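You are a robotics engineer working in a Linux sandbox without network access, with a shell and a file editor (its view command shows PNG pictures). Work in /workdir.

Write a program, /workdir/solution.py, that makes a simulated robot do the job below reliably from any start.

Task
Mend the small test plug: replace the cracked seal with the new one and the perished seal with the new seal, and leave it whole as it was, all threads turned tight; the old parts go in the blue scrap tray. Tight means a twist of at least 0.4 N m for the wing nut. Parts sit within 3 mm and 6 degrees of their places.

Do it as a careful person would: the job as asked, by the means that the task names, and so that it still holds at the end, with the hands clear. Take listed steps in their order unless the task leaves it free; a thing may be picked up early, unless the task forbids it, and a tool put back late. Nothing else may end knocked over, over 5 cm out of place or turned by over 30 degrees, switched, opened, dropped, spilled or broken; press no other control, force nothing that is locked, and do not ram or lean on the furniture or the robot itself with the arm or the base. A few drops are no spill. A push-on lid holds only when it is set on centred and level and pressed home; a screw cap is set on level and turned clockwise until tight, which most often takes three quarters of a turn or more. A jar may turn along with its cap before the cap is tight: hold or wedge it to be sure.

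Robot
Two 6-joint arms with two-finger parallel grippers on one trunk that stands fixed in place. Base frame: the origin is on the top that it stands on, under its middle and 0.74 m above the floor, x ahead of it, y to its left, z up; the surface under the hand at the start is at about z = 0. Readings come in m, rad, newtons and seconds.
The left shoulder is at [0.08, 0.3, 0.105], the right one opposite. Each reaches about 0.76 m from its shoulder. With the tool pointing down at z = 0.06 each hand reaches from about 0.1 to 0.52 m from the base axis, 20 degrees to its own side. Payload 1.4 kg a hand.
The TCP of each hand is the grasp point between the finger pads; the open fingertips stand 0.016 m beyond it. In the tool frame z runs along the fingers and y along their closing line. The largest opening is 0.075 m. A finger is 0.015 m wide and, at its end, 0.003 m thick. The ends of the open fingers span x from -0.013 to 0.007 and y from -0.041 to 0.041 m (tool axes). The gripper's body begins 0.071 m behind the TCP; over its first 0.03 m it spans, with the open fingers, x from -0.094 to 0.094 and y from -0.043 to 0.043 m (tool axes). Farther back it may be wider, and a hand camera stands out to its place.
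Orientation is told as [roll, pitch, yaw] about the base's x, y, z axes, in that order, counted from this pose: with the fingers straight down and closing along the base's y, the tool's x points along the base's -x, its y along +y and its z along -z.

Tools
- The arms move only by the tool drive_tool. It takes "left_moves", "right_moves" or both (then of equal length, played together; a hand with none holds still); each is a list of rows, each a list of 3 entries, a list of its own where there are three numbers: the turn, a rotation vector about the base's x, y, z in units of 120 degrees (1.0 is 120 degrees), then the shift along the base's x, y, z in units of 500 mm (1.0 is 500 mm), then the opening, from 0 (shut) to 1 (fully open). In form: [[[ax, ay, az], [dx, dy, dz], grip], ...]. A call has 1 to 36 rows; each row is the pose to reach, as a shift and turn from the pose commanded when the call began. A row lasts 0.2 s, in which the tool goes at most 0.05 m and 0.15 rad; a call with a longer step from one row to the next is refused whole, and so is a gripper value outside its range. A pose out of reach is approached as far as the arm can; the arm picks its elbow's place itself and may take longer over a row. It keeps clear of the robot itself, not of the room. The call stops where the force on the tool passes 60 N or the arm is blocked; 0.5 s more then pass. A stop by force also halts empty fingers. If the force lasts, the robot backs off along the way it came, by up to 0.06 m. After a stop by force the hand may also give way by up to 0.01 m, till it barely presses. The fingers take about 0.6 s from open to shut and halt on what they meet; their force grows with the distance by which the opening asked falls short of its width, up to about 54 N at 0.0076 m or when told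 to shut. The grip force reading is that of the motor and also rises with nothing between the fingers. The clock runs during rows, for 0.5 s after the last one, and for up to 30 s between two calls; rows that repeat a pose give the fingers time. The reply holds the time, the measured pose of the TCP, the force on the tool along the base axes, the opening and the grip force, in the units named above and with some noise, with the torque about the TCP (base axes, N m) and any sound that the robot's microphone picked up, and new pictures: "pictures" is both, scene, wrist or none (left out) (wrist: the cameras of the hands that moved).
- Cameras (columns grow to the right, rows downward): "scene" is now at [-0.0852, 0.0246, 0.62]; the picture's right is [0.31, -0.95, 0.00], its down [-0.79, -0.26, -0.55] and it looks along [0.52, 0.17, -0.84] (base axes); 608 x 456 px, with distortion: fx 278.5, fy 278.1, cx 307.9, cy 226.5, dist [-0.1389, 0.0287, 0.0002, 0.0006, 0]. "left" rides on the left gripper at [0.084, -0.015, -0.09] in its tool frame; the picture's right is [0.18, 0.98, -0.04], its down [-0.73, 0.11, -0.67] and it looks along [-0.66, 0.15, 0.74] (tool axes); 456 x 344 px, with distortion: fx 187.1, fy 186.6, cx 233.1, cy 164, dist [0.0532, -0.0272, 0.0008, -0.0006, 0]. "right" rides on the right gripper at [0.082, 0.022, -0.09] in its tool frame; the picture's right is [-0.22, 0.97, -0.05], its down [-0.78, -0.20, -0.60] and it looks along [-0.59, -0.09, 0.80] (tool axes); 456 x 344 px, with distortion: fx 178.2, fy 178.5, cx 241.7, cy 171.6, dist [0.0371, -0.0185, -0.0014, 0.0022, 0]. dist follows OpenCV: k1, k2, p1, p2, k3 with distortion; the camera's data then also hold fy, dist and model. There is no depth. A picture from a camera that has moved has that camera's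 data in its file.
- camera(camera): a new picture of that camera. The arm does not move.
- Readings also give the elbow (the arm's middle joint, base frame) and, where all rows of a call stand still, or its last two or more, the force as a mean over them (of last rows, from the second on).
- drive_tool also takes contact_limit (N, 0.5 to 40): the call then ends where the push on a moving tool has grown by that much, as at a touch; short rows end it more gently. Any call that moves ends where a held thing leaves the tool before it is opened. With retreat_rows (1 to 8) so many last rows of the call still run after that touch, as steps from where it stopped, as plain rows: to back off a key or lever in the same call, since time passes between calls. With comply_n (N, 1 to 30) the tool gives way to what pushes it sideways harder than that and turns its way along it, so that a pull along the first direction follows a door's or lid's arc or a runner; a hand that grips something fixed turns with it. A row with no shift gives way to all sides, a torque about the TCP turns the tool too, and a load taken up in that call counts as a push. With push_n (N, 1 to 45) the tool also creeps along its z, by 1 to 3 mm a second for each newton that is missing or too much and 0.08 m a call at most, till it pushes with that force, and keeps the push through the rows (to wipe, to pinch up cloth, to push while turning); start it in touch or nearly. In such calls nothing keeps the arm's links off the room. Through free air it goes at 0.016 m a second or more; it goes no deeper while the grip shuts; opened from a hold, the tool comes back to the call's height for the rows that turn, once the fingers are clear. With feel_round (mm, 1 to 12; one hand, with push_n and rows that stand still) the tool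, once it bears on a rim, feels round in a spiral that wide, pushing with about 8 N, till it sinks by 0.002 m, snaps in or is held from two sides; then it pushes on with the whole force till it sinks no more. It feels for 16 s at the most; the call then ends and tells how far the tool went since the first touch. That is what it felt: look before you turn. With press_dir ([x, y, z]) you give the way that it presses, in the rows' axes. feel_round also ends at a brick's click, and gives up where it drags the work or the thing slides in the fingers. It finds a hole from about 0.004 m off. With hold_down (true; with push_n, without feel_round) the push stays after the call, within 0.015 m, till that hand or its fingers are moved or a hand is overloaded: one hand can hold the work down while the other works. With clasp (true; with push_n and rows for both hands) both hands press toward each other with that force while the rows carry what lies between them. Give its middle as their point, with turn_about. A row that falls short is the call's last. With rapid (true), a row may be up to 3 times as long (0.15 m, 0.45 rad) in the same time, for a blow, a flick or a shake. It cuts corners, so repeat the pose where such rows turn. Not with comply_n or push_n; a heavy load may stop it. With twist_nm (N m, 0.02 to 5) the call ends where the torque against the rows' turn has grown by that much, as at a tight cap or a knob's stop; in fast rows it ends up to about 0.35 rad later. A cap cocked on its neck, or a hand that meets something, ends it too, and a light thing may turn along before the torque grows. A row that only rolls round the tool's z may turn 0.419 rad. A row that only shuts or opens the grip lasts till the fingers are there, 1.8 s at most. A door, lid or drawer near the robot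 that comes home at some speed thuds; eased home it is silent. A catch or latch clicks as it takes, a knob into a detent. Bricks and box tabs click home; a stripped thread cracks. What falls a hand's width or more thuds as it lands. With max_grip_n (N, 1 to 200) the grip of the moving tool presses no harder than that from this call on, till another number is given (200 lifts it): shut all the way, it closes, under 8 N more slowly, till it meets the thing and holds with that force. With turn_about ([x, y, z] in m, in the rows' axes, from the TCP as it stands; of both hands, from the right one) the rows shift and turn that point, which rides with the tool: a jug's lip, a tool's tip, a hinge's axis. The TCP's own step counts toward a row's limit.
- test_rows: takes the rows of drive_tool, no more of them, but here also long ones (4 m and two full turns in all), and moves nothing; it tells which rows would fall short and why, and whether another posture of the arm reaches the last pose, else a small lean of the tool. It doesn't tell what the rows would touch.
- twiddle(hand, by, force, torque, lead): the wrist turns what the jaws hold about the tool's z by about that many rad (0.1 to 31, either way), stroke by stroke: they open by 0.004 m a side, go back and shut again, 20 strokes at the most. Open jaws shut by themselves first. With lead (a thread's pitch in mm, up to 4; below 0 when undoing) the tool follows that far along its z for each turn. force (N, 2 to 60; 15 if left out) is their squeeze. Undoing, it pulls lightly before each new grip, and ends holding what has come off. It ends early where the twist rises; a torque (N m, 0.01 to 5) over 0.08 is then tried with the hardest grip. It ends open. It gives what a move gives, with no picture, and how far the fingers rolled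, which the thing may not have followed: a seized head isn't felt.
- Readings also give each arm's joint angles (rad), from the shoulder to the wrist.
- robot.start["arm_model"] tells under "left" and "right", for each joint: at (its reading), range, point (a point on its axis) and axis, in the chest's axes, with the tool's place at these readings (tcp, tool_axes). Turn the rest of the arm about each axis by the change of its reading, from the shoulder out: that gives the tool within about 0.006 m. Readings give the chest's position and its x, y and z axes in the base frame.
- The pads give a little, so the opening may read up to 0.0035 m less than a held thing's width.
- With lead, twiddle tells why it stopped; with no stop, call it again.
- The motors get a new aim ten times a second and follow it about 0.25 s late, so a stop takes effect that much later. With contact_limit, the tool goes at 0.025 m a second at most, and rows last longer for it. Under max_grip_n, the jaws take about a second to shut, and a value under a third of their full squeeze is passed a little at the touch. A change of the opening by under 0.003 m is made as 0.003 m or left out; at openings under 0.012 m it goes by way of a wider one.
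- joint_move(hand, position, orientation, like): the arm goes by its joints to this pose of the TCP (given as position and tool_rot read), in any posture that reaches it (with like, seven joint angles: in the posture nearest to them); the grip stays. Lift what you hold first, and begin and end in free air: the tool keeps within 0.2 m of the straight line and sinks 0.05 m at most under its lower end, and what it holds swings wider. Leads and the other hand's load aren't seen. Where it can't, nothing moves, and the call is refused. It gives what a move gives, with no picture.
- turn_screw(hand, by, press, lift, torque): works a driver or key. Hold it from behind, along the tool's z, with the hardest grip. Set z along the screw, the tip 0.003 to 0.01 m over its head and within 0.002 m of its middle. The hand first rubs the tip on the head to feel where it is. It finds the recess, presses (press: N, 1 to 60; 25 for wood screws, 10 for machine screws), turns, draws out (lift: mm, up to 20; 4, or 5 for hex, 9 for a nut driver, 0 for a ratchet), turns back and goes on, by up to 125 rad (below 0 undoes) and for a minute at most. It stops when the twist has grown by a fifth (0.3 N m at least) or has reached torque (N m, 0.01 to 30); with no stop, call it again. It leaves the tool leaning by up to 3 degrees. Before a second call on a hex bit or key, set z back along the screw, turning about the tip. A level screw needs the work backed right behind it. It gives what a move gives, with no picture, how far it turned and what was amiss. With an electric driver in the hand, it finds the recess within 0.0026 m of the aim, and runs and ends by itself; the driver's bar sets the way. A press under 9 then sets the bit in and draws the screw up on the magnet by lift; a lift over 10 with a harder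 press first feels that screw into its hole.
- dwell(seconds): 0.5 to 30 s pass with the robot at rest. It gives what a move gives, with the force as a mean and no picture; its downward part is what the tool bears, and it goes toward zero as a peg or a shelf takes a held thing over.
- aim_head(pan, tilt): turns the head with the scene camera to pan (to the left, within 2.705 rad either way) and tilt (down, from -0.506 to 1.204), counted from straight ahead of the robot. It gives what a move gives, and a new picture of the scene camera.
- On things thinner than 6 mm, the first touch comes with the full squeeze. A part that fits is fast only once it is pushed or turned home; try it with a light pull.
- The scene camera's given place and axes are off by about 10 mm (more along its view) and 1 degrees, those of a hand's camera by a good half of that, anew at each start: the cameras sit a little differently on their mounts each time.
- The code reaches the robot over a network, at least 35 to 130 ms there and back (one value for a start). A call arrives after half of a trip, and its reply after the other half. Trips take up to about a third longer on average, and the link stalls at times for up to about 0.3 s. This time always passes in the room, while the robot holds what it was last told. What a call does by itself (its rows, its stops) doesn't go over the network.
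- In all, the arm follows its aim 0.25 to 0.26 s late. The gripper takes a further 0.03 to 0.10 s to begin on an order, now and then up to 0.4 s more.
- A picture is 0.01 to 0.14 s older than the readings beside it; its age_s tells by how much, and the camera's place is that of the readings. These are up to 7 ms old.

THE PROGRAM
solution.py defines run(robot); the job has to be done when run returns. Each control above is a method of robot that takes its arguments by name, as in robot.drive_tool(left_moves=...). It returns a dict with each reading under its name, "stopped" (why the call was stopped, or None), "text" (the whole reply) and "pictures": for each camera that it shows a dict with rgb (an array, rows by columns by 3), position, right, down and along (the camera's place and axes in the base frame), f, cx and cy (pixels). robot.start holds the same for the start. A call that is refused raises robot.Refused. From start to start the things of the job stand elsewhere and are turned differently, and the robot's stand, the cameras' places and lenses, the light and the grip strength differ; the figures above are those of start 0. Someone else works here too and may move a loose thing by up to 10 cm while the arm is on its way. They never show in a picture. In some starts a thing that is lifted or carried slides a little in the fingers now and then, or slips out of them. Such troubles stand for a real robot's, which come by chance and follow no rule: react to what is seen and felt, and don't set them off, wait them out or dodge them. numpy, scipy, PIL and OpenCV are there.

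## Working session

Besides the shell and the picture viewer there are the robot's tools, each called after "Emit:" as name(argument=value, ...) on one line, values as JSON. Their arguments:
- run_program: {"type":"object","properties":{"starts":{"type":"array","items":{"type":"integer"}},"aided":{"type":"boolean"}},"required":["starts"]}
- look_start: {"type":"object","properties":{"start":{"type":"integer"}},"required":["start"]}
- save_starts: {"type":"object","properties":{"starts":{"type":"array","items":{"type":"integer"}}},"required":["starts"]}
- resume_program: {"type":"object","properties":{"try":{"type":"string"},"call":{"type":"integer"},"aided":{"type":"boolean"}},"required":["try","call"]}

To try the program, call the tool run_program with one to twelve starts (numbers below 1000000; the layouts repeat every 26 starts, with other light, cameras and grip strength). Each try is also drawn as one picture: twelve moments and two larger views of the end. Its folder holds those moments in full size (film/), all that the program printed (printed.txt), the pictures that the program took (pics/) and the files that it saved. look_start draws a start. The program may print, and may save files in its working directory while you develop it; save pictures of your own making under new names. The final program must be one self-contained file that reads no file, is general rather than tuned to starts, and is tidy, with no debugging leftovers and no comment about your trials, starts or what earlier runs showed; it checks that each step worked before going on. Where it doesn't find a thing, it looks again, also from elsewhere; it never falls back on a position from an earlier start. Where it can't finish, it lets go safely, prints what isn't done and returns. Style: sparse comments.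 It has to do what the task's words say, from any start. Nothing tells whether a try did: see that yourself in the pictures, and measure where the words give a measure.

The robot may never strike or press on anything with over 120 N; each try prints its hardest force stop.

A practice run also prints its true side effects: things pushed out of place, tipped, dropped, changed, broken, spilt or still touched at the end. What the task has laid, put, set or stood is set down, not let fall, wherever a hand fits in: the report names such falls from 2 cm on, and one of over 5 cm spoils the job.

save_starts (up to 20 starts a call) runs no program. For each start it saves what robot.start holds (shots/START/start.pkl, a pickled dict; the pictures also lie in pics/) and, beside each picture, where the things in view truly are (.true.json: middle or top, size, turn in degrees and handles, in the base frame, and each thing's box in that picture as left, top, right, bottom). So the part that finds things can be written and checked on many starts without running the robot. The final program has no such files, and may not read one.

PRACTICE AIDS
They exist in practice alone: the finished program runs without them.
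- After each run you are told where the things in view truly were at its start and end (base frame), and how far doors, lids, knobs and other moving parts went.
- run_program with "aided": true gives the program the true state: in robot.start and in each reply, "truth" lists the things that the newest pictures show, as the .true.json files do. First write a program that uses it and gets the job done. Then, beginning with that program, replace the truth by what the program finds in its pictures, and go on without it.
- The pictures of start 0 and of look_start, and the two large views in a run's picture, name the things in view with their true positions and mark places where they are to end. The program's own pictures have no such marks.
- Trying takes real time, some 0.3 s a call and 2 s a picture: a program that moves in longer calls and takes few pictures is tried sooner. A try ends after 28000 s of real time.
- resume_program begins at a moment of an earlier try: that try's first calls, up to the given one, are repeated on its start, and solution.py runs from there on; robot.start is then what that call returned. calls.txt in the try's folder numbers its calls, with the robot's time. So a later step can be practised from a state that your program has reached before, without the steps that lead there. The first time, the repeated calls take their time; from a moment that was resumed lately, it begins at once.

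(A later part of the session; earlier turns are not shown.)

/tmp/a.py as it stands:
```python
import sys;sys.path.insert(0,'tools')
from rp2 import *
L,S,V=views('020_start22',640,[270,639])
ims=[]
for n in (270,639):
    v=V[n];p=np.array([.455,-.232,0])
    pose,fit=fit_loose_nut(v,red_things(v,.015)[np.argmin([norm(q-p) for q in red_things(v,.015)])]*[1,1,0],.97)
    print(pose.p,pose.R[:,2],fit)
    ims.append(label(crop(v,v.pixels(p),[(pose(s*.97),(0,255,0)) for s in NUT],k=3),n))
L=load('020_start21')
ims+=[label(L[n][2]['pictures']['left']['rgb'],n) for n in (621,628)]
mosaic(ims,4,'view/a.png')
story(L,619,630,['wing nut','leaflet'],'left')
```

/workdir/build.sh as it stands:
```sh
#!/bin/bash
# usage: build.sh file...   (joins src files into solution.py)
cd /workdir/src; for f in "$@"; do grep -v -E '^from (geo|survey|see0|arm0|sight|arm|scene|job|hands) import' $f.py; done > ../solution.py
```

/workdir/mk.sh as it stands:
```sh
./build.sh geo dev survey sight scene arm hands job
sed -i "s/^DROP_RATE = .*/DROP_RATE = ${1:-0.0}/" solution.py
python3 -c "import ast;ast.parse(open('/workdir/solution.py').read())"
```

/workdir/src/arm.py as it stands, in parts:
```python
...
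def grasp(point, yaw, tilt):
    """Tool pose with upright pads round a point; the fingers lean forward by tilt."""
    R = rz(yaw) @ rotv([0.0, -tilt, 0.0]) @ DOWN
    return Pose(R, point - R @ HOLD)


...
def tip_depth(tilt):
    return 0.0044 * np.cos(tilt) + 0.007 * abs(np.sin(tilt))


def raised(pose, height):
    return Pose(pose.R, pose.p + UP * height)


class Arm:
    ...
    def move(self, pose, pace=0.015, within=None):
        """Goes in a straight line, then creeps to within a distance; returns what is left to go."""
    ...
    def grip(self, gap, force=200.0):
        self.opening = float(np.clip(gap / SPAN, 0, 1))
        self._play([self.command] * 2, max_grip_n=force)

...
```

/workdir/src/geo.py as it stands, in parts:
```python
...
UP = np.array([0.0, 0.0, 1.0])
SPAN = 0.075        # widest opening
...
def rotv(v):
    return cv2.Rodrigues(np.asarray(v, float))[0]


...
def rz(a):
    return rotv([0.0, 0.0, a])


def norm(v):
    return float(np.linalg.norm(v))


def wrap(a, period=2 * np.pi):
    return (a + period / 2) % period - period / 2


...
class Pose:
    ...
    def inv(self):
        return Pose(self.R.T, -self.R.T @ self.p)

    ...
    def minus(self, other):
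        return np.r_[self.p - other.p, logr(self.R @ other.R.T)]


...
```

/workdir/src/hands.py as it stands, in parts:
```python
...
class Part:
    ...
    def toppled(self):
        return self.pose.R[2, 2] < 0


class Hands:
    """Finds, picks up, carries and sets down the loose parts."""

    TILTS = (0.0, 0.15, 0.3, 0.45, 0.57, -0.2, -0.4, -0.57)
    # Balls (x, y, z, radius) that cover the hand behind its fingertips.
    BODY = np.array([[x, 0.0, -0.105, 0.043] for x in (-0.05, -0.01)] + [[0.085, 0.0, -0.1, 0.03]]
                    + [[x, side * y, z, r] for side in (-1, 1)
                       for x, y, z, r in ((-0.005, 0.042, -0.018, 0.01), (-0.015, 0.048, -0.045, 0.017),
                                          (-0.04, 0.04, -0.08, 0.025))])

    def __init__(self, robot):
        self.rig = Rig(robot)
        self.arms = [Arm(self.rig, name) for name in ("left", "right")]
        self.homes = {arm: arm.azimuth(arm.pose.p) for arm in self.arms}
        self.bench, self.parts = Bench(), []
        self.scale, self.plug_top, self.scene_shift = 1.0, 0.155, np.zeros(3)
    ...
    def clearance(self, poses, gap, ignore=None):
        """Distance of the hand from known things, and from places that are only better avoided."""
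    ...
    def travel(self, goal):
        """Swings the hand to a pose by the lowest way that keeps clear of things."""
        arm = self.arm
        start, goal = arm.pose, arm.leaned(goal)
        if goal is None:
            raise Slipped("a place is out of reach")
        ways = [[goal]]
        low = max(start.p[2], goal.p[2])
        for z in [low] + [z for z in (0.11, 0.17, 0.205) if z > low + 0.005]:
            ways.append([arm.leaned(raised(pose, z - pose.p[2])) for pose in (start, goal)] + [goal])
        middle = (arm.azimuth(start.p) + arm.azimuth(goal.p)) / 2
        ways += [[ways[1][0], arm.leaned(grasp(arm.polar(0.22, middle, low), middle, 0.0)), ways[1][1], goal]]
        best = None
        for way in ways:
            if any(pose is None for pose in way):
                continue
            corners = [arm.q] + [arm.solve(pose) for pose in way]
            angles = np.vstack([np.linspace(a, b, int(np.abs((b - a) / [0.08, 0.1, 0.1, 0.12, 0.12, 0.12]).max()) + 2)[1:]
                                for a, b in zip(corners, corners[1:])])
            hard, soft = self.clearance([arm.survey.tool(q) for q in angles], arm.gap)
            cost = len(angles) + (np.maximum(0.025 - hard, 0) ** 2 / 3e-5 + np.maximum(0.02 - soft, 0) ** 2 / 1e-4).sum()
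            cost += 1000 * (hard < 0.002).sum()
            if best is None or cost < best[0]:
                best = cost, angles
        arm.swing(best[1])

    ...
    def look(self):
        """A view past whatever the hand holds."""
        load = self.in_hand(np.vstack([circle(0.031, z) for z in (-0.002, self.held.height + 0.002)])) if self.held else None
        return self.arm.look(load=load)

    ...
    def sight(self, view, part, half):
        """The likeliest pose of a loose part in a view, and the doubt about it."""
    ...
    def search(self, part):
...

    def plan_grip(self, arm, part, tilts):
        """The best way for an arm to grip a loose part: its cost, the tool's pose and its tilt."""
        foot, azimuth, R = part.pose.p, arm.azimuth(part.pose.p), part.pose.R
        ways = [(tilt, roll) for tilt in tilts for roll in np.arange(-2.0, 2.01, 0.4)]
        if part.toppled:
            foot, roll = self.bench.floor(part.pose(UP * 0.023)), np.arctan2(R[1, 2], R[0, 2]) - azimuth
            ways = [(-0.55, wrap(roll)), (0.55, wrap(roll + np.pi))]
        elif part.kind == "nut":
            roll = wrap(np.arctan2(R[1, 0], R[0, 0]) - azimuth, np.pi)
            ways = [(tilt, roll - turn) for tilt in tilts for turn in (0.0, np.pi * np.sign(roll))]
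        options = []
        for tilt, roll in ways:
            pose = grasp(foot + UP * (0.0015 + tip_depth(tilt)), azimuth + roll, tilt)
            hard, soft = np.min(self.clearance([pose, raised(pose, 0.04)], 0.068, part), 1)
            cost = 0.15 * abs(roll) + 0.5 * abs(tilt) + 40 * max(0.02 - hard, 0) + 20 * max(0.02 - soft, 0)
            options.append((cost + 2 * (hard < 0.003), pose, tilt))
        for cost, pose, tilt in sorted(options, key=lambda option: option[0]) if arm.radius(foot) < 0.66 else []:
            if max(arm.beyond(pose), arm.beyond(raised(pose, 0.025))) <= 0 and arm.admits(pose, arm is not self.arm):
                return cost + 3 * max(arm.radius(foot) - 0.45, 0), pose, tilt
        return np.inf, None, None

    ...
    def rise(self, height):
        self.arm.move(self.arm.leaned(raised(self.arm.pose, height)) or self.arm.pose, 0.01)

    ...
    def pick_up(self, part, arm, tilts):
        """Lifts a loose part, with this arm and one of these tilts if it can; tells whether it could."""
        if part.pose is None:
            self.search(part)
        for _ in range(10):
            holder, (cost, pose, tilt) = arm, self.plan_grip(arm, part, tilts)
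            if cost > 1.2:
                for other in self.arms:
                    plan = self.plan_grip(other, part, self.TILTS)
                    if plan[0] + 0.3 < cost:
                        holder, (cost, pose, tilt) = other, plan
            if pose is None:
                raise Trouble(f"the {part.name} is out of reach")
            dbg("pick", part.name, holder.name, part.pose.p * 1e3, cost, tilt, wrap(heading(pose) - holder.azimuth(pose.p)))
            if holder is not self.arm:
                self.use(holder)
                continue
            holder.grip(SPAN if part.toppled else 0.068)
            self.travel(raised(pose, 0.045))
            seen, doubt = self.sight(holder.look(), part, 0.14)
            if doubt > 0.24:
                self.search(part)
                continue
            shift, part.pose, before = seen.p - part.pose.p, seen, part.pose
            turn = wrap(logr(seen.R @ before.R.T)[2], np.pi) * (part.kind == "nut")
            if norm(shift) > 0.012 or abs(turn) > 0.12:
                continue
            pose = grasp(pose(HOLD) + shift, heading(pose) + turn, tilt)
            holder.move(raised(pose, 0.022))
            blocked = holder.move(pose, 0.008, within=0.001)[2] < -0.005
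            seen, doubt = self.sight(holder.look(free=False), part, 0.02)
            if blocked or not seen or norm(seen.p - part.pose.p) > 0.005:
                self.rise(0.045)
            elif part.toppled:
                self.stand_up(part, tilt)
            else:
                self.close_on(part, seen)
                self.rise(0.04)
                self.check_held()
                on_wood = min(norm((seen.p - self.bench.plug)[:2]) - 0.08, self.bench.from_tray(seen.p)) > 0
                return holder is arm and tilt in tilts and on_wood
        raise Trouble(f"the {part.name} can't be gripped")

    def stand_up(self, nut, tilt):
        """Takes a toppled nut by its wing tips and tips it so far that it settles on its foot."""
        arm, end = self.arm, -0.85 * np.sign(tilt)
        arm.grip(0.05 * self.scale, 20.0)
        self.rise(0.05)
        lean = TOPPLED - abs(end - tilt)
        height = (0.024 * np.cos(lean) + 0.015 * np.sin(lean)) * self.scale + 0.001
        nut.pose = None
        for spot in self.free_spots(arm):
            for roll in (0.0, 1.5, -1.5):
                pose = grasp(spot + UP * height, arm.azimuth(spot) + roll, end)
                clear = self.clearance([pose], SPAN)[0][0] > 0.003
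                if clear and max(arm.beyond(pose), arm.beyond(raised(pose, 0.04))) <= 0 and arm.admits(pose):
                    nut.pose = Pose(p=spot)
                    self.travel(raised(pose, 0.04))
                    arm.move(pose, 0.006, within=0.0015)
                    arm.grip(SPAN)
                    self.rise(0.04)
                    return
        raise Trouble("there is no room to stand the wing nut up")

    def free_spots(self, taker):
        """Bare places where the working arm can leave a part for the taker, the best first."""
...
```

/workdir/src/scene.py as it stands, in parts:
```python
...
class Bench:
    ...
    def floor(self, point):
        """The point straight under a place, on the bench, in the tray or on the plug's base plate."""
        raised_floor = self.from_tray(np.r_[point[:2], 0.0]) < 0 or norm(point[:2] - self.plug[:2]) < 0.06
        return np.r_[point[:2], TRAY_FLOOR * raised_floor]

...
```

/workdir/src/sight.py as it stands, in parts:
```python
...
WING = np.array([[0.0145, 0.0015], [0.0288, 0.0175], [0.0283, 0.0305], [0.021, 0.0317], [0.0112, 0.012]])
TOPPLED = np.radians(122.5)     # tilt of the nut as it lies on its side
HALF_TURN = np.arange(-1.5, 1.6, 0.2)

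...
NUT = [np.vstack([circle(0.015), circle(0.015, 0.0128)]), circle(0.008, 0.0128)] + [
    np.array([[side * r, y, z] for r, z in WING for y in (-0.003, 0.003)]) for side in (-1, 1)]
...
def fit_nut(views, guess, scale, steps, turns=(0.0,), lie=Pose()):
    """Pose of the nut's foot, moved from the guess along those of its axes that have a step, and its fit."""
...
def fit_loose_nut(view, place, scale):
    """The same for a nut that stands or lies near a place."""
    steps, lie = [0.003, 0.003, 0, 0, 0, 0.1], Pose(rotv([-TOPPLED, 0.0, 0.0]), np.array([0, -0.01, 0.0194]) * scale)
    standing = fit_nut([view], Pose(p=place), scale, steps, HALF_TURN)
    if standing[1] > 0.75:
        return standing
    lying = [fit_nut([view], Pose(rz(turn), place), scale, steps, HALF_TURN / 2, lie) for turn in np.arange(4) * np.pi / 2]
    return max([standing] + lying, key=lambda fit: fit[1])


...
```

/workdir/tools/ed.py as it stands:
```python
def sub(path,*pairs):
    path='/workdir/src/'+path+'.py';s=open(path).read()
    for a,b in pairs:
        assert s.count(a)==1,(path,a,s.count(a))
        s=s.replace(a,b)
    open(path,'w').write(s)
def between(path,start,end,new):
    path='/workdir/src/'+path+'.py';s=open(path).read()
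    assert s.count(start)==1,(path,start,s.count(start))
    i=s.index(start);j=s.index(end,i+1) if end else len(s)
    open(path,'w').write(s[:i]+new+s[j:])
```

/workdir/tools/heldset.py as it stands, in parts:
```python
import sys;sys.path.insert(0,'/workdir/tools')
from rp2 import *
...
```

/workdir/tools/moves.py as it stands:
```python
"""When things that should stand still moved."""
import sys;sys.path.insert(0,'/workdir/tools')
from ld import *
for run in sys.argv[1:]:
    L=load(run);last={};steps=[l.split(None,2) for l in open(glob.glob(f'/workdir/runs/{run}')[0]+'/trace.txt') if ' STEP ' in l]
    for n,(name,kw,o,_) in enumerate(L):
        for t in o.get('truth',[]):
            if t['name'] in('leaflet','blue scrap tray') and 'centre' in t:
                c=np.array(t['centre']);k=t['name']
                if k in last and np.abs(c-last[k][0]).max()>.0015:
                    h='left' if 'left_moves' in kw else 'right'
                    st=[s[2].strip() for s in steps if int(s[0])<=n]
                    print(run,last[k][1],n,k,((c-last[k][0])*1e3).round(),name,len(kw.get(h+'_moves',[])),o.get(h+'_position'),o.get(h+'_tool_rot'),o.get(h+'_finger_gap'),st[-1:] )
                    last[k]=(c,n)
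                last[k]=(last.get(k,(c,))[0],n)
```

View /workdir/view/a.png

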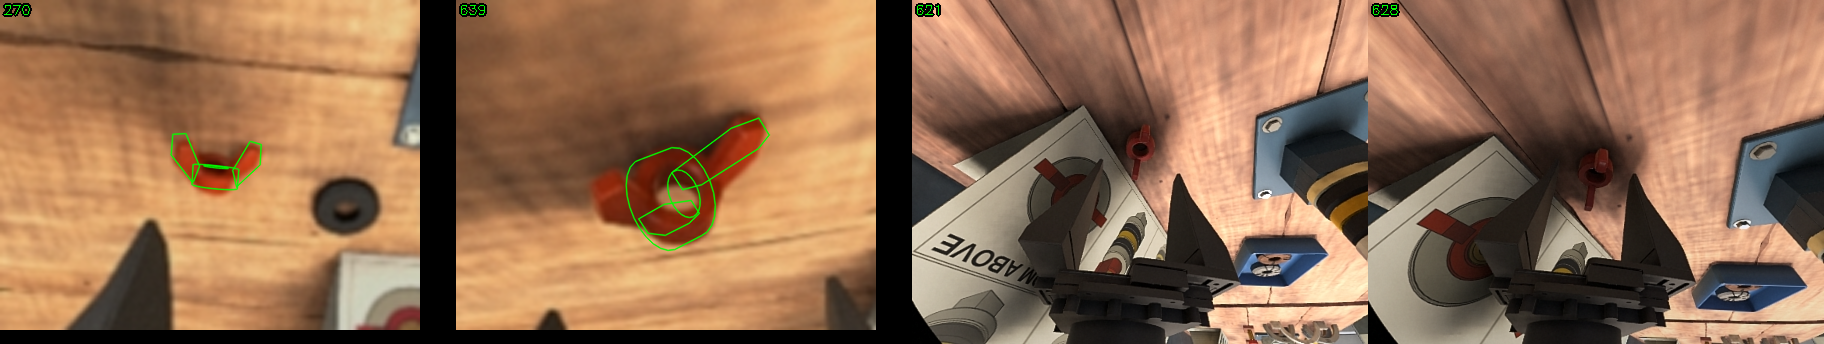

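```bash
cd /workdir && cat > /tmp/e.py <<'E'
import sys;sys.path.insert(0,'/workdir/tools')
from ed import *
sub('sight',('TOPPLED = np.radians(122.5)     # tilt of the nut as it lies on its side\n','TOPPLED = ((2.14, 0.0, 0.0194), (1.57, 0.42, 0.015), (1.57, -0.42, 0.015))      # tilt, roll and height of the foot\n'),
('''    steps, lie = [0.003, 0.003, 0, 0, 0, 0.1], Pose(rotv([-TOPPLED, 0.0, 0.0]), np.array([0, -0.01, 0.0194]) * scale)
''','''    steps = [0.003, 0.003, 0, 0, 0, 0.1]
'''),
('''    lying = [fit_nut([view], Pose(rz(turn), place), scale, steps, HALF_TURN / 2, lie) for turn in np.arange(4) * np.pi / 2]
''','''    lies = [Pose(rotv([-tilt, 0.0, 0.0]) @ rz(roll), np.array([0.0, -0.01, z]) * scale) for tilt, roll, z in TOPPLED]
    lying = [fit_nut([view], Pose(rz(turn), place), scale, steps, HALF_TURN / 2, lie)
             for lie in lies for turn in np.arange(4) * np.pi / 2]
'''))
sub('hands',('return self.pose.R[2, 2] < 0\n','''return self.pose.R[2, 2] < 0.5

    @property
    def opening(self):
        return SPAN if self.toppled else 2 * self.radius + 0.018
'''),
('''                    + [[x, side * y, z, r] for side in (-1, 1)
''','''                    + [[x, y, -0.087, 0.021] for x in (-0.078, 0.078) for y in (-0.027, 0.027)]
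                    + [[x, side * y, z, r] for side in (-1, 1)
'''),
('holder.grip(SPAN if part.toppled else 0.068)','holder.grip(part.opening)'),
('''            self.search(part)
        for _ in range(10):
            holder, (cost, pose, tilt) = arm, self.plan_grip(arm, part, tilts)
''','''            self.search(part)
        blocked = []
        for _ in range(12):
            holder, (cost, pose, tilt) = arm, self.plan_grip(arm, part, tilts, blocked)
'''),('self.plan_grip(other, part, self.TILTS)','self.plan_grip(other, part, self.TILTS, blocked)'),
('''            blocked = holder.move(pose, 0.008, within=0.001)[2] < -0.005
            seen, doubt = self.sight(holder.look(free=False), part, 0.02)
            if blocked or not seen or norm(seen.p - part.pose.p) > 0.005:
''','''            if holder.move(pose, 0.008, within=0.001)[2] < -0.005:
                blocked.append(pose)
            seen, doubt = self.sight(holder.look(free=False), part, 0.02)
            if pose in blocked or not seen or norm(seen.p - part.pose.p) > 0.005 + 0.005 * part.toppled:
'''))
between('hands','    def plan_grip(self','        for cost, pose, tilt in sorted(options','''    def plan_grip(self, arm, part, tilts, blocked):
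        """The best way for an arm to grip a loose part: its cost, the tool's pose and its tilt."""
        foot, azimuth, R = part.pose.p, arm.azimuth(part.pose.p), part.pose.R
        ways = [(tilt, roll) for tilt in tilts for roll in np.arange(-2.0, 2.01, 0.4)]
        if part.toppled:
            foot, roll = self.bench.floor(part.pose(UP * 0.023)), np.arctan2(R[1, 2], R[0, 2]) - azimuth
            ways = [way for tilt in (0.55, 0.3, 0.0, -0.2) for way in ((-tilt, wrap(roll)), (tilt, wrap(roll + np.pi)))]
        elif part.kind == "nut":
            roll = wrap(np.arctan2(R[1, 0], R[0, 0]) - azimuth, np.pi)
            ways = [(tilt, roll - turn) for tilt in tilts for turn in (0.0, np.pi * np.sign(roll))]
        options = []
        for tilt, roll in ways:
            pose = grasp(foot + UP * (0.0015 + tip_depth(tilt)), azimuth + roll, tilt)
            hard, soft = np.min(self.clearance([pose, raised(pose, 0.04)], part.opening, part), 1)
            askew = np.arccos(min(-pose.R[:, 2] @ R[:, 2], 1.0))
            cost = 0.15 * abs(roll) + 0.5 * askew + 40 * max(0.02 - hard, 0) + 20 * max(0.02 - soft, 0)
            cost += 2 * (hard < 0.003) + 3 * sum(norm(pose.minus(other)) < 0.25 for other in blocked)
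            options.append((cost, pose, tilt))
''')
between('hands','        arm, end = self.arm, -0.85 * np.sign(tilt)','                clear = self.clearance','''        arm = self.arm
        in_hand = arm.pose.inv() @ nut.pose
        arm.grip(0.045 * self.scale, 20.0)
        self.rise(0.05)
        nut.pose = None
        for spot in self.free_spots(arm):
            for roll in (0.0, 1.5, -1.5):
                pose = grasp(spot, arm.azimuth(spot) + roll, -0.85 * np.sign(in_hand.R[0, 2]))
                pose = raised(pose, 0.001 - (pose @ in_hand)(np.vstack(NUT) * self.scale)[:, 2].min())
''')
sub('hands',('self.stand_up(part, tilt)','self.stand_up(part)'),('def stand_up(self, nut, tilt)','def stand_up(self, nut)'))
E
python3 /tmp/e.py; python3 /tmp/a.py | head -2; sed -n '/def pick_up/,/def free_spots/p' src/hands.py
```

```text
[ 0.46 -0.23  0.01] [-0.98  0.18  0.  ] 0.7963286464654126
[ 0.46 -0.23  0.01] [-0.98  0.2   0.  ] 0.8194912949986716
    def pick_up(self, part, arm, tilts):
        """Lifts a loose part, with this arm and one of these tilts if it can; tells whether it could."""
        if part.pose is None:
            self.search(part)
        blocked = []
        for _ in range(12):
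            holder, (cost, pose, tilt) = arm, self.plan_grip(arm, part, tilts, blocked)
            if cost > 1.2:
                for other in self.arms:
                    plan = self.plan_grip(other, part, self.TILTS, blocked)
                    if plan[0] + 0.3 < cost:
                        holder, (cost, pose, tilt) = other, plan
            if pose is None:
                raise Trouble(f"the {part.name} is out of reach")
            dbg("pick", part.name, holder.name, part.pose.p * 1e3, cost, tilt, wrap(heading(pose) - holder.azimuth(pose.p)))
            if holder is not self.arm:
                self.use(holder)
                continue
            holder.grip(part.opening)
            self.travel(raised(pose, 0.045))
            seen, doubt = self.sight(holder.look(), part, 0.14)
            if doubt > 0.24:
                self.search(part)
                continue
            shift, part.pose, before = seen.p - part.pose.p, seen, part.pose
            turn = wrap(logr(seen.R @ before.R.T)[2], np.pi) * (part.kind == "nut")
            if norm(shift) > 0.012 or abs(turn) > 0.12:
                continue
            pose = grasp(pose(HOLD) + shift, heading(pose) + turn, tilt)
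            holder.move(raised(pose, 0.022))
            if holder.move(pose, 0.008, within=0.001)[2] < -0.005:
                blocked.append(pose)
            seen, doubt = self.sight(holder.look(free=False), part, 0.02)
            if pose in blocked or not seen or norm(seen.p - part.pose.p) > 0.005 + 0.005 * part.toppled:
                self.rise(0.045)
            elif part.toppled:
                self.stand_up(part)
            else:
                self.close_on(part, seen)
                self.rise(0.04)
                self.check_held()
                on_wood = min(norm((seen.p - self.bench.plug)[:2]) - 0.08, self.bench.from_tray(seen.p)) > 0
                return holder is arm and tilt in tilts and on_wood
        raise Trouble(f"the {part.name} can't be gripped")

    def stand_up(self, nut):
        """Takes a toppled nut by its wing tips and tips it so far that it settles on its foot."""
        arm = self.arm
        in_hand = arm.pose.inv() @ nut.pose
        arm.grip(0.045 * self.scale, 20.0)
        self.rise(0.05)
        nut.pose = None
        for spot in self.free_spots(arm):
            for roll in (0.0, 1.5, -1.5):
                pose = grasp(spot, arm.azimuth(spot) + roll, -0.85 * np.sign(in_hand.R[0, 2]))
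                pose = raised(pose, 0.001 - (pose @ in_hand)(np.vstack(NUT) * self.scale)[:, 2].min())
                clear = self.clearance([pose], SPAN)[0][0] > 0.003
                if clear and max(arm.beyond(pose), arm.beyond(raised(pose, 0.04))) <= 0 and arm.admits(pose):
                    nut.pose = Pose(p=spot)
                    self.travel(raised(pose, 0.04))
                    arm.move(pose, 0.006, within=0.0015)
                    arm.grip(SPAN)
                    self.rise(0.04)
                    return
        raise Trouble("there is no room to stand the wing nut up")

    def free_spots(self, taker):
```

View /workdir/view/a.png

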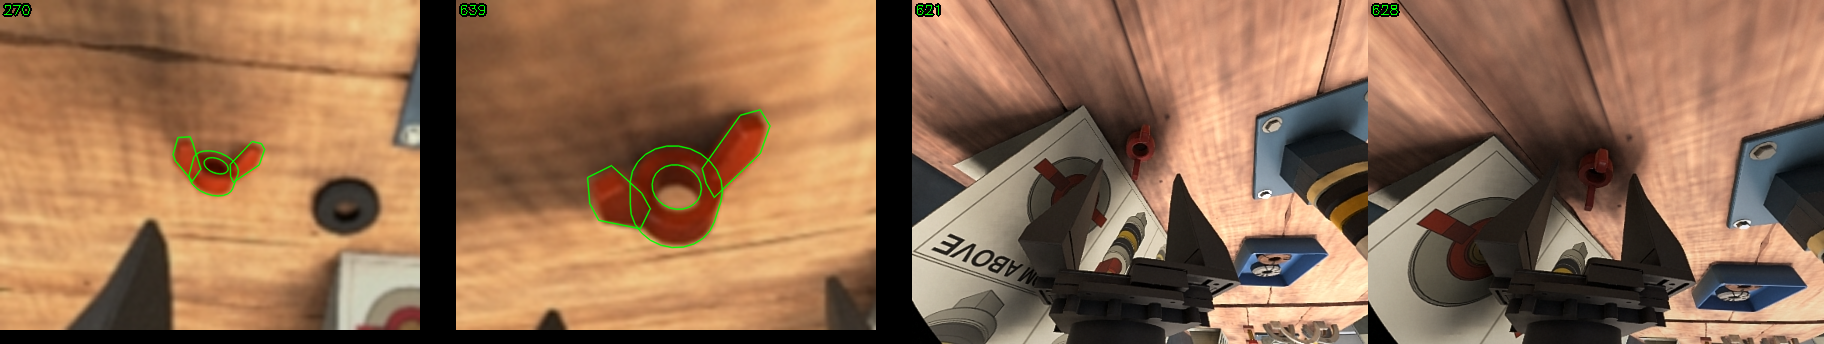

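```bash
cd /workdir && bash mk.sh 0.3
```

```text
(no output)
```

Emit:
run_program(starts=[18,20,22,23,24,25], aided=true)

```text
start 18: the program ran to its end; ended at 1209 s after 901 calls; force stops 0; side effects: tp old0 was dropped, not set down; picture: runs/021_start18/film.png
truly, at the start (base frame, m): new seal middle [0.299, -0.01, -0.002]; yellow spacer middle [0.392, 0.216, 0.067], turned -139.0 degrees; new seal middle [0.34, 0.066, -0.002]; pressure plate middle [0.392, 0.216, 0.089], turned -139.0 degrees; wing nut middle [0.392, 0.216, 0.109], turned -139.0 degrees; cracked seal middle [0.392, 0.216, 0.056]; perished seal middle [0.392, 0.216, 0.078]; blue scrap tray inside top [0.56, 0.314, -0.004], turned -162.0 degrees; test plug body middle [0.392, 0.216, 0.066], turned -139.0 degrees; blue scrap tray middle [0.56, 0.314, 0.007], turned -162.0 degrees; leaflet middle [0.619, 0.02, 0.127], turned -145.0 degrees
truly, at the end (base frame, m): new seal middle [0.393, 0.216, 0.078]; yellow spacer middle [0.392, 0.216, 0.067], turned -146.0 degrees; new seal middle [0.393, 0.216, 0.056]; pressure plate middle [0.391, 0.216, 0.089], turned -109.0 degrees; wing nut middle [0.391, 0.216, 0.109], turned 167.0 degrees; cracked seal middle [0.581, 0.305, 0.002]; perished seal middle [0.53, 0.3, 0.002]; blue scrap tray inside top [0.566, 0.312, -0.004], turned -160.0 degrees; test plug body middle [0.391, 0.216, 0.066], turned -141.0 degrees; blue scrap tray middle [0.566, 0.312, 0.007], turned -160.0 degrees
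The plug is mended and tight, and the old seals are in the scrap tray.

start 20: the program ran to its end; ended at 1305 s after 1020 calls; force stops 0; side effects: none; picture: runs/021_start20/film.png
truly, at the start (base frame, m): new seal middle [0.347, -0.214, -0.002]; yellow spacer middle [0.34, -0.037, 0.074], turned -44.0 degrees; new seal middle [0.454, -0.064, -0.002]; pressure plate middle [0.34, -0.037, 0.097], turned -44.0 degrees; wing nut middle [0.34, -0.037, 0.12], turned -44.0 degrees; cracked seal middle [0.34, -0.036, 0.062]; perished seal middle [0.34, -0.036, 0.086]; blue scrap tray inside top [0.258, 0.166, -0.005], turned -34.0 degrees; blue scrap tray middle [0.258, 0.166, 0.005], turned -34.0 degrees; test plug body middle [0.34, -0.037, 0.073], turned -44.0 degrees; leaflet middle [0.573, 0.175, 0.133], turned -45.0 degrees
truly, at the end (base frame, m): new seal middle [0.34, -0.037, 0.062]; yellow spacer middle [0.34, -0.037, 0.074], turned -117.0 degrees; new seal middle [0.339, -0.037, 0.086]; pressure plate middle [0.34, -0.037, 0.098], turned -23.0 degrees; wing nut middle [0.34, -0.037, 0.12], turned -115.0 degrees; cracked seal middle [0.29, 0.153, 0.002]; perished seal middle [0.234, 0.187, 0.002]; blue scrap tray inside top [0.262, 0.172, -0.005], turned -31.0 degrees; blue scrap tray middle [0.262, 0.172, 0.005], turned -31.0 degrees; test plug body middle [0.34, -0.037, 0.073], turned -46.0 degrees; leaflet middle [0.573, 0.175, 0.133], turned -45.0 degrees
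The plug is mended and tight, and the old seals are in the scrap tray.

start 22: the program ran to its end; ended at 1466 s after 1181 calls; force stops 0; side effects: tp old1 was dropped, not set down; picture: runs/021_start22/film.png
truly, at the start (base frame, m): new seal middle [0.288, -0.132, 0.0]; yellow spacer middle [0.388, -0.072, 0.068], turned -85.0 degrees; new seal middle [0.488, -0.142, 0.0]; pressure plate middle [0.388, -0.072, 0.089], turned -85.0 degrees; wing nut middle [0.388, -0.072, 0.109], turned -85.0 degrees; cracked seal middle [0.389, -0.072, 0.057]; perished seal middle [0.389, -0.072, 0.078]; blue scrap tray inside top [0.275, 0.121, -0.001], turned -84.0 degrees; test plug body middle [0.388, -0.072, 0.067], turned -85.0 degrees; blue scrap tray middle [0.275, 0.121, 0.01], turned -84.0 degrees; leaflet middle [0.61, 0.073, 0.121], turned -86.0 degrees
truly, at the end (base frame, m): new seal middle [0.388, -0.074, 0.057]; yellow spacer middle [0.388, -0.072, 0.068], turned -34.0 degrees; new seal middle [0.389, -0.072, 0.078]; pressure plate middle [0.388, -0.073, 0.089], turned -56.0 degrees; wing nut middle [0.388, -0.072, 0.109], turned -91.0 degrees; cracked seal middle [0.252, 0.127, 0.011]; perished seal middle [0.277, 0.095, 0.005]; blue scrap tray inside top [0.275, 0.121, -0.001], turned -84.0 degrees; blue scrap tray middle [0.275, 0.121, 0.01], turned -84.0 degrees; test plug body middle [0.388, -0.072, 0.067], turned -88.0 degrees; leaflet middle [0.61, 0.073, 0.121], turned -86.0 degrees
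The plug is mended and tight, and the old seals are in the scrap tray.

start 23: the program ran to its end; ended at 1664 s after 1238 calls; force stops 0; side effects: tp old0 was dropped, not set down; picture: runs/021_start23/film.png
truly, at the start (base frame, m): new seal middle [0.262, -0.148, 0.001]; yellow spacer middle [0.315, -0.017, 0.078], turned -83.0 degrees; new seal middle [0.269, -0.267, 0.001]; pressure plate middle [0.315, -0.017, 0.102], turned -83.0 degrees; wing nut middle [0.315, -0.017, 0.124], turned -83.0 degrees; cracked seal middle [0.316, -0.017, 0.065]; perished seal middle [0.316, -0.017, 0.09]; blue scrap tray inside top [0.228, 0.238, -0.002], turned -63.0 degrees; blue scrap tray middle [0.228, 0.238, 0.009], turned -63.0 degrees; test plug body middle [0.315, -0.017, 0.076], turned -83.0 degrees; leaflet middle [0.585, 0.019, 0.125], turned -91.0 degrees
truly, at the end (base frame, m): new seal middle [0.315, -0.019, 0.09]; yellow spacer middle [0.316, -0.017, 0.078], turned -59.0 degrees; new seal middle [0.317, -0.016, 0.065]; pressure plate middle [0.316, -0.017, 0.102], turned -74.0 degrees; wing nut middle [0.315, -0.017, 0.124], turned 20.0 degrees; cracked seal middle [0.241, 0.261, 0.012]; perished seal middle [0.238, 0.212, 0.005]; blue scrap tray inside top [0.228, 0.238, -0.002], turned -63.0 degrees; blue scrap tray middle [0.228, 0.238, 0.009], turned -63.0 degrees; test plug body middle [0.315, -0.017, 0.076], turned -85.0 degrees; leaflet middle [0.59, 0.018, 0.125], turned -93.0 degrees
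The plug is mended and tight, and the old seals are in the scrap tray.

start 24: the program ran to its end; ended at 1324 s after 982 calls; force stops 0; side effects: none; picture: runs/021_start24/film.png
truly, at the start (base frame, m): new seal middle [0.14, 0.182, 0.005]; yellow spacer middle [0.246, 0.186, 0.073], turned -134.0 degrees; new seal middle [0.192, 0.057, 0.005]; pressure plate middle [0.246, 0.186, 0.095], turned -134.0 degrees; wing nut middle [0.246, 0.186, 0.115], turned -134.0 degrees; cracked seal middle [0.246, 0.186, 0.062]; perished seal middle [0.246, 0.186, 0.084]; blue scrap tray inside top [0.465, 0.39, 0.003], turned -134.0 degrees; blue scrap tray middle [0.465, 0.39, 0.014], turned -134.0 degrees; test plug body middle [0.246, 0.186, 0.072], turned -134.0 degrees; leaflet middle [0.373, -0.077, 0.129], turned -142.0 degrees
truly, at the end (base frame, m): new seal middle [0.245, 0.188, 0.063]; yellow spacer middle [0.246, 0.186, 0.073], turned -53.0 degrees; new seal middle [0.247, 0.186, 0.084]; pressure plate middle [0.246, 0.186, 0.095], turned -107.0 degrees; wing nut middle [0.246, 0.186, 0.115], turned 104.0 degrees; cracked seal middle [0.487, 0.412, 0.009]; perished seal middle [0.439, 0.366, 0.009]; blue scrap tray inside top [0.465, 0.39, 0.003], turned -134.0 degrees; test plug body middle [0.246, 0.186, 0.072], turned -136.0 degrees; leaflet middle [0.368, -0.075, 0.129], turned -143.0 degrees; blue scrap tray middle [0.465, 0.39, 0.014], turned -134.0 degrees
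The plug is mended and tight, and the old seals are in the scrap tray.

start 25: the program ran to its end; ended at 896 s after 709 calls; force stops 0; side effects: tp nut is still touched; picture: runs/021_start25/film.png
truly, at the start (base frame, m): new seal middle [0.248, 0.249, 0.003]; yellow spacer middle [0.401, 0.169, 0.071], turned -141.0 degrees; new seal middle [0.323, 0.096, 0.003]; pressure plate middle [0.401, 0.169, 0.092], turned -141.0 degrees; wing nut middle [0.401, 0.169, 0.113], turned -141.0 degrees; cracked seal middle [0.401, 0.169, 0.06]; perished seal middle [0.401, 0.169, 0.082]; blue scrap tray inside top [0.547, 0.371, 0.001], turned -157.0 degrees; test plug body middle [0.401, 0.169, 0.07], turned -141.0 degrees; blue scrap tray middle [0.547, 0.371, 0.012], turned -157.0 degrees; leaflet middle [0.628, 0.021, 0.138], turned -142.0 degrees
truly, at the end (base frame, m): new seal middle [0.4, 0.168, 0.061]; yellow spacer middle [0.401, 0.168, 0.072], turned -102.0 degrees; new seal middle [0.403, 0.169, 0.083]; pressure plate middle [0.401, 0.168, 0.094], turned -100.0 degrees; wing nut middle [0.248, 0.299, 0.177], turned 92.0 degrees; cracked seal middle [0.591, 0.377, 0.007]; perished seal middle [0.517, 0.359, 0.007]; blue scrap tray inside top [0.547, 0.371, 0.001], turned -157.0 degrees; test plug body middle [0.401, 0.168, 0.07], turned -141.0 degrees; blue scrap tray middle [0.547, 0.371, 0.012], turned -157.0 degrees
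Stopped: there is no room to stand the wing nut up. Not done: put on the wing nut, tighten the wing nut.
```

```bash
cd /workdir && for s in 18 20 22 23 24 25; do echo == $s; grep -E "DROP|SLIPPED|SLID|pick wing" runs/021_start$s/trace.txt | grep -v -E "left the tool|isn't in the hand" | sed 's/  */ /g' | cut -c1-130; done; python3 tools/moves.py 021_start18 021_start20 021_start23 021_start24
```

```text
== 18
182 DROP wing nut topple [0.3296, 0.339, 0.0551] [([0.362, 0.341, 0.007], -178.0, 0)]
216 DROP pressure plate [0.2698, 0.134, 0.0237] [([0.274, 0.15, -0.004], -123.0, 0)]
326 DROP cracked seal [0.3906, 0.2109, 0.0915] [([0.391, 0.217, 0.056], None, None)]
356 DROP cracked seal [0.5779, 0.3056, 0.1038] [([0.575, 0.306, 0.002], None, None)]
445 DROP yellow spacer [0.4107, 0.2556, 0.1566] [([0.45, 0.291, -0.004], -123.0, 0)]
536 DROP yellow spacer [0.4523, 0.2905, 0.1057] [([0.448, 0.295, -0.004], -123.0, 0)]
688 pick wing nut left [339.99 337.32 0. ] 0.016 0.0 -0.107
717 DROP wing nut [0.3911, 0.2084, 0.1287] [([0.391, 0.216, 0.12], 72.0, 0)]
== 20
211 DROP wing nut [0.2235, -0.0141, 0.1991] [([0.252, 0.017, 0.007], 124.0, 90)]
300 DROP perished seal [0.313, -0.0408, 0.1983] [([0.21, 0.022, -0.002], None, None)]
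452 DROP yellow spacer [0.2392, -0.0469, 0.1977] [([0.228, -0.057, -0.004], -56.0, 180)]
502 DROP cracked seal [0.3382, -0.0429, 0.117] [([0.341, -0.035, 0.062], None, None)]
727 SLID pressure plate [0.22 0. 3.37] [ 0. -0. 0.]
737 pick wing nut right [268.32 27.53 15.96] 1.003 0.55 -0.423
742 pick wing nut right [244.11 30.01 20.64] 0.928 0.55 -0.388
760 pick wing nut right [208. -24. 0.] 0.229 0.12 -1.083
765 pick wing nut right [187.81 -10.25 0. ] 0.099 0.12 -0.263
776 DROP wing nut [0.1872, -0.0173, 0.0226] [([0.182, -0.016, 0.008], -129.0, 0)]
779 SLID wing nut [ 2.54 0.01 11.15] [ 0. -0. -0.]
781 DROP wing nut topple [0.2089, -0.0275, 0.0631] [([0.211, 0.066, 0.008], -103.0, 0)]
798 pick wing nut right [213.67 68.01 0. ] 0.084 0.12 0.163
== 22
249 DROP wing nut topple [0.2507, -0.0296, 0.0549] [([0.324, -0.03, 0.01], -130.0, 0)]
287 DROP pressure plate [0.4203, -0.1999, 0.0972] [([0.422, -0.204, -0.001], -63.0, 0)]
343 DROP perished seal [0.2655, 0.1031, 0.138] [([0.277, 0.095, 0.005], None, None)]
455 SLIPPED out of reach [([0.274, 0.142, 0.071], None, None)]
458 DROP cracked seal [0.2484, 0.0069, 0.0723] [([0.257, -0.002, 0.0], None, None)]
534 DROP cracked seal [0.2451, 0.1376, 0.1106] [([0.252, 0.127, 0.011], None, None)]
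591 DROP lower new seal [0.3786, -0.0669, 0.1684] [([0.282, -0.107, 0.0], None, None), ([0.488, -0.142, 0.0], None, None)]
643 DROP lower new seal [0.3864, -0.0613, 0.1389] [([0.388, -0.074, 0.057], None, None), ([0.488, -0.142, 0.0], None, None)]
774 pick wing nut left [303.78 -26.1 0. ] 1.532 -0.4 -1.352
805 pick wing nut left [303.78 -26.1 0. ] 1.532 -0.4 -1.352
837 pick wing nut right [179.43 -32.37 0. ] 0.275 0.08 1.569
839 pick wing nut right [179.43 -32.37 0. ] 0.275 0.08 1.569
844 pick wing nut right [ 135. -108.23 0. ] 0.272 0.08 1.555
860 DROP wing nut [0.2434, -0.0593, 0.1913] [([0.249, -0.073, 0.01], -80.0, 0)]
878 pick wing nut right [228.74 -69.97 0. ] 0.164 0.08 0.831
895 DROP wing nut [0.2435, -0.0583, 0.0734] [([0.247, -0.073, 0.01], -79.0, 0)]
914 pick wing nut right [226.93 -70.27 0. ] 0.166 0.08 0.839
== 23
254 DROP wing nut [0.3221, -0.0218, 0.1796] [([0.215, -0.041, 0.006], -45.0, 121)]
296 DROP pressure plate [0.3763, -0.138, 0.0509] [([0.374, -0.137, 0.0], -88.0, 0)]
410 DROP perished seal [0.2505, 0.1449, 0.1135] [([0.284, 0.108, 0.001], None, None)]
472 DROP perished seal [0.2405, 0.2039, 0.06] [([0.238, 0.213, 0.005], None, None)]
561 DROP cracked seal [0.1218, -0.0806, 0.056] [([0.122, -0.072, 0.001], None, None)]
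617 DROP cracked seal [0.2371, 0.2365, 0.1358] [([0.241, 0.261, 0.012], None, None)]
777 DROP pressure plate [0.3787, -0.1367, 0.0893] [([0.379, -0.135, 0.0], -91.0, 0)]
830 SLID pressure plate [0.54 0.01 4.09] [-0. -0. -0.]
850 pick wing nut left [206.93 -50.44 20.65] 4.524 0.55 -1.249
854 pick wing nut left [206.93 -50.44 20.65] 4.524 0.55 -1.249
870 pick wing nut right [204. 60. 0.] 0.277 0.16 -1.195
872 pick wing nut right [204. 60. 0.] 0.277 0.16 -1.195
879 pick wing nut left [240.37 76.26 0. ] 0.405 0.3 -0.627
883 pick wing nut left [240.37 76.26 0. ] 0.405 0.3 -0.627
896 DROP wing nut topple [0.2321, 0.0717, 0.0553] [([0.396, 0.139, 0.01], 147.0, 90)]
914 pick wing nut left [386.29 123.11 15.96] 0.738 -0.55 1.439
916 pick wing nut left [386.29 123.11 15.96] 0.738 -0.55 1.439
937 pick wing nut right [204. 60. 0.] 0.277 0.16 -1.195
939 pick wing nut right [204. 60. 0.] 0.277 0.16 -1.195
944 pick wing nut right [194.93 73.3 0. ] 0.245 0.16 -1.103
958 DROP wing nut [0.1941, 0.0703, 0.0559] [([0.194, 0.072, 0.012], -2.0, 0)]
974 pick wing nut right [194.91 72.09 0. ] 0.267 0.16 -1.253
== 24
196 DROP wing nut [0.2661, 0.23, 0.1735] [([0.26, 0.272, 0.01], -71.0, 121)]
220 DROP pressure plate [0.2435, 0.1853, 0.1207] [([0.245, 0.186, 0.096], -101.0, 0)]
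318 DROP yellow spacer [0.3798, 0.1834, 0.0189] [([0.379, 0.183, 0.004], -82.0, 0)]
355 DROP cracked seal [0.4833, 0.413, 0.038] [([0.487, 0.412, 0.009], None, None)]
358 SLID cracked seal [ 2.84 -2.73 7.25] [-0. 7.16 -0.02]
433 DROP lower new seal [0.2459, 0.1847, 0.1481] [([0.245, 0.187, 0.063], None, None), ([0.192, 0.057, 0.005], None, None)]
552 pick wing nut left [245.78 269.32 18.49] 1.823 -0.55 0.459
565 SLIPPED out of reach [([0.257, 0.304, 0.058], -84.0, 61)]
578 pick wing nut left [270.72 306.59 18.49] 0.955 -0.3 0.211
590 SLIPPED out of reach [([0.264, 0.315, 0.064], -83.0, 73)]
603 pick wing nut left [282.09 319.71 18.49] 0.936 -0.3 -0.097
616 SLIPPED out of reach [([0.265, 0.318, 0.067], -87.0, 73)]
629 pick wing nut left [294.06 325.97 0. ] 0.189 0.0 -1.26
634 pick wing nut left [285.83 320.99 18.49] 0.968 -0.3 0.291
646 SLIPPED out of reach [([0.267, 0.315, 0.067], -83.0, 70)]
659 pick wing nut left [296.2 317.98 0. ] 0.775 0.0 1.516
664 pick wing nut left [286.28 318.9 18.49] 0.934 -0.3 -0.087
677 SLIPPED out of reach [([0.266, 0.315, 0.068], -87.0, 72)]
690 pick wing nut left [295.43 322.39 0. ] 0.357 0.0 -1.426
695 pick wing nut left [286.31 319.61 18.49] 0.943 -0.3 0.137
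711 SLIPPED out of reach [([0.266, 0.318, 0.07], -83.0, 71)]
724 pick wing nut left [278.5 314.78 14.29] 0.639 -0.3 0.023
737 SLIPPED out of reach [([0.263, 0.314, 0.067], -68.0, 41)]
751 pick wing nut left [247.83 324.48 0. ] 0.733 0.0 -1.198
763 DROP wing nut [0.2472, 0.3202, 0.0551] [([0.247, 0.322, 0.014], -61.0, 0)]
764 DROP wing nut topple [0.2476, 0.3203, 0.0553] [([0.247, 0.322, 0.014], -61.0, 0)]
779 pick wing nut left [244.67 323.41 0. ] 0.78 0.0 -1.176
== 25
236 DROP wing nut topple [0.3423, 0.2911, 0.0538] [([0.375, 0.272, 0.008], -35.0, 121)]
339 DROP yellow spacer [0.2514, 0.0544, 0.0391] [([0.25, 0.061, 0.002], -127.0, 0)]
383 DROP cracked seal [0.4004, 0.1679, 0.0794] [([0.401, 0.17, 0.061], None, None)]
391 SLID cracked seal [0.35 0. 2.79] [-0. 0. -0.]
425 DROP lower new seal [0.2545, 0.2479, 0.1429] [([0.261, 0.246, 0.003], None, None), ([0.323, 0.096, 0.003], None, None)]
480 DROP lower new seal [0.2689, 0.2455, 0.0987] [([0.261, 0.25, 0.003], None, None), ([0.323, 0.096, 0.003], None, None)]
663 pick wing nut left [375.05 277.24 18.64] 1.745 0.3 1.112
680 pick wing nut left [332. 284. 0.] 0.029 0.04 0.059
686 pick wing nut left [334.11 281.84 18.64] 4.105 0.2 -1.456
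021_start18 510 511 blue scrap tray [8. 2. 0.] drive_tool 2 [0.4756, 0.3017, 0.0286] [-0.08, 0.232, 0.754] 0.0648 ['put_on yellow spacer']
021_start18 511 512 blue scrap tray [-3. -3.  0.] drive_tool 3 [0.4696, 0.2964, 0.0244] [-0.096, 0.279, 0.761] 0.0648 ['put_on yellow spacer']
021_start20 211 212 blue scrap tray [2. 4. 0.] drive_tool 21 [0.2235, -0.0141, 0.1991] [-0.019, -0.161, 1.182] 0.022 ['lay_aside wing nut']
021_start20 781 782 blue scrap tray [2. 2. 0.] drive_tool 1 [0.2089, -0.0275, 0.0631] [0.005, -0.117, 1.094] 0.022 ['put_on wing nut']
021_start23 921 922 leaflet [ 4. -1.  0.] drive_tool 3 [0.4016, 0.1466, 0.0143] [-0.019, 0.52, 1.016] 0.0746 ['put_on wing nut']
021_start24 5 6 leaflet [-5.  2.  0.] drive_tool 1 [0.2531, -0.2994, 0.1897] [-0.002, -0.113, 0.0] 0.0749 []
```

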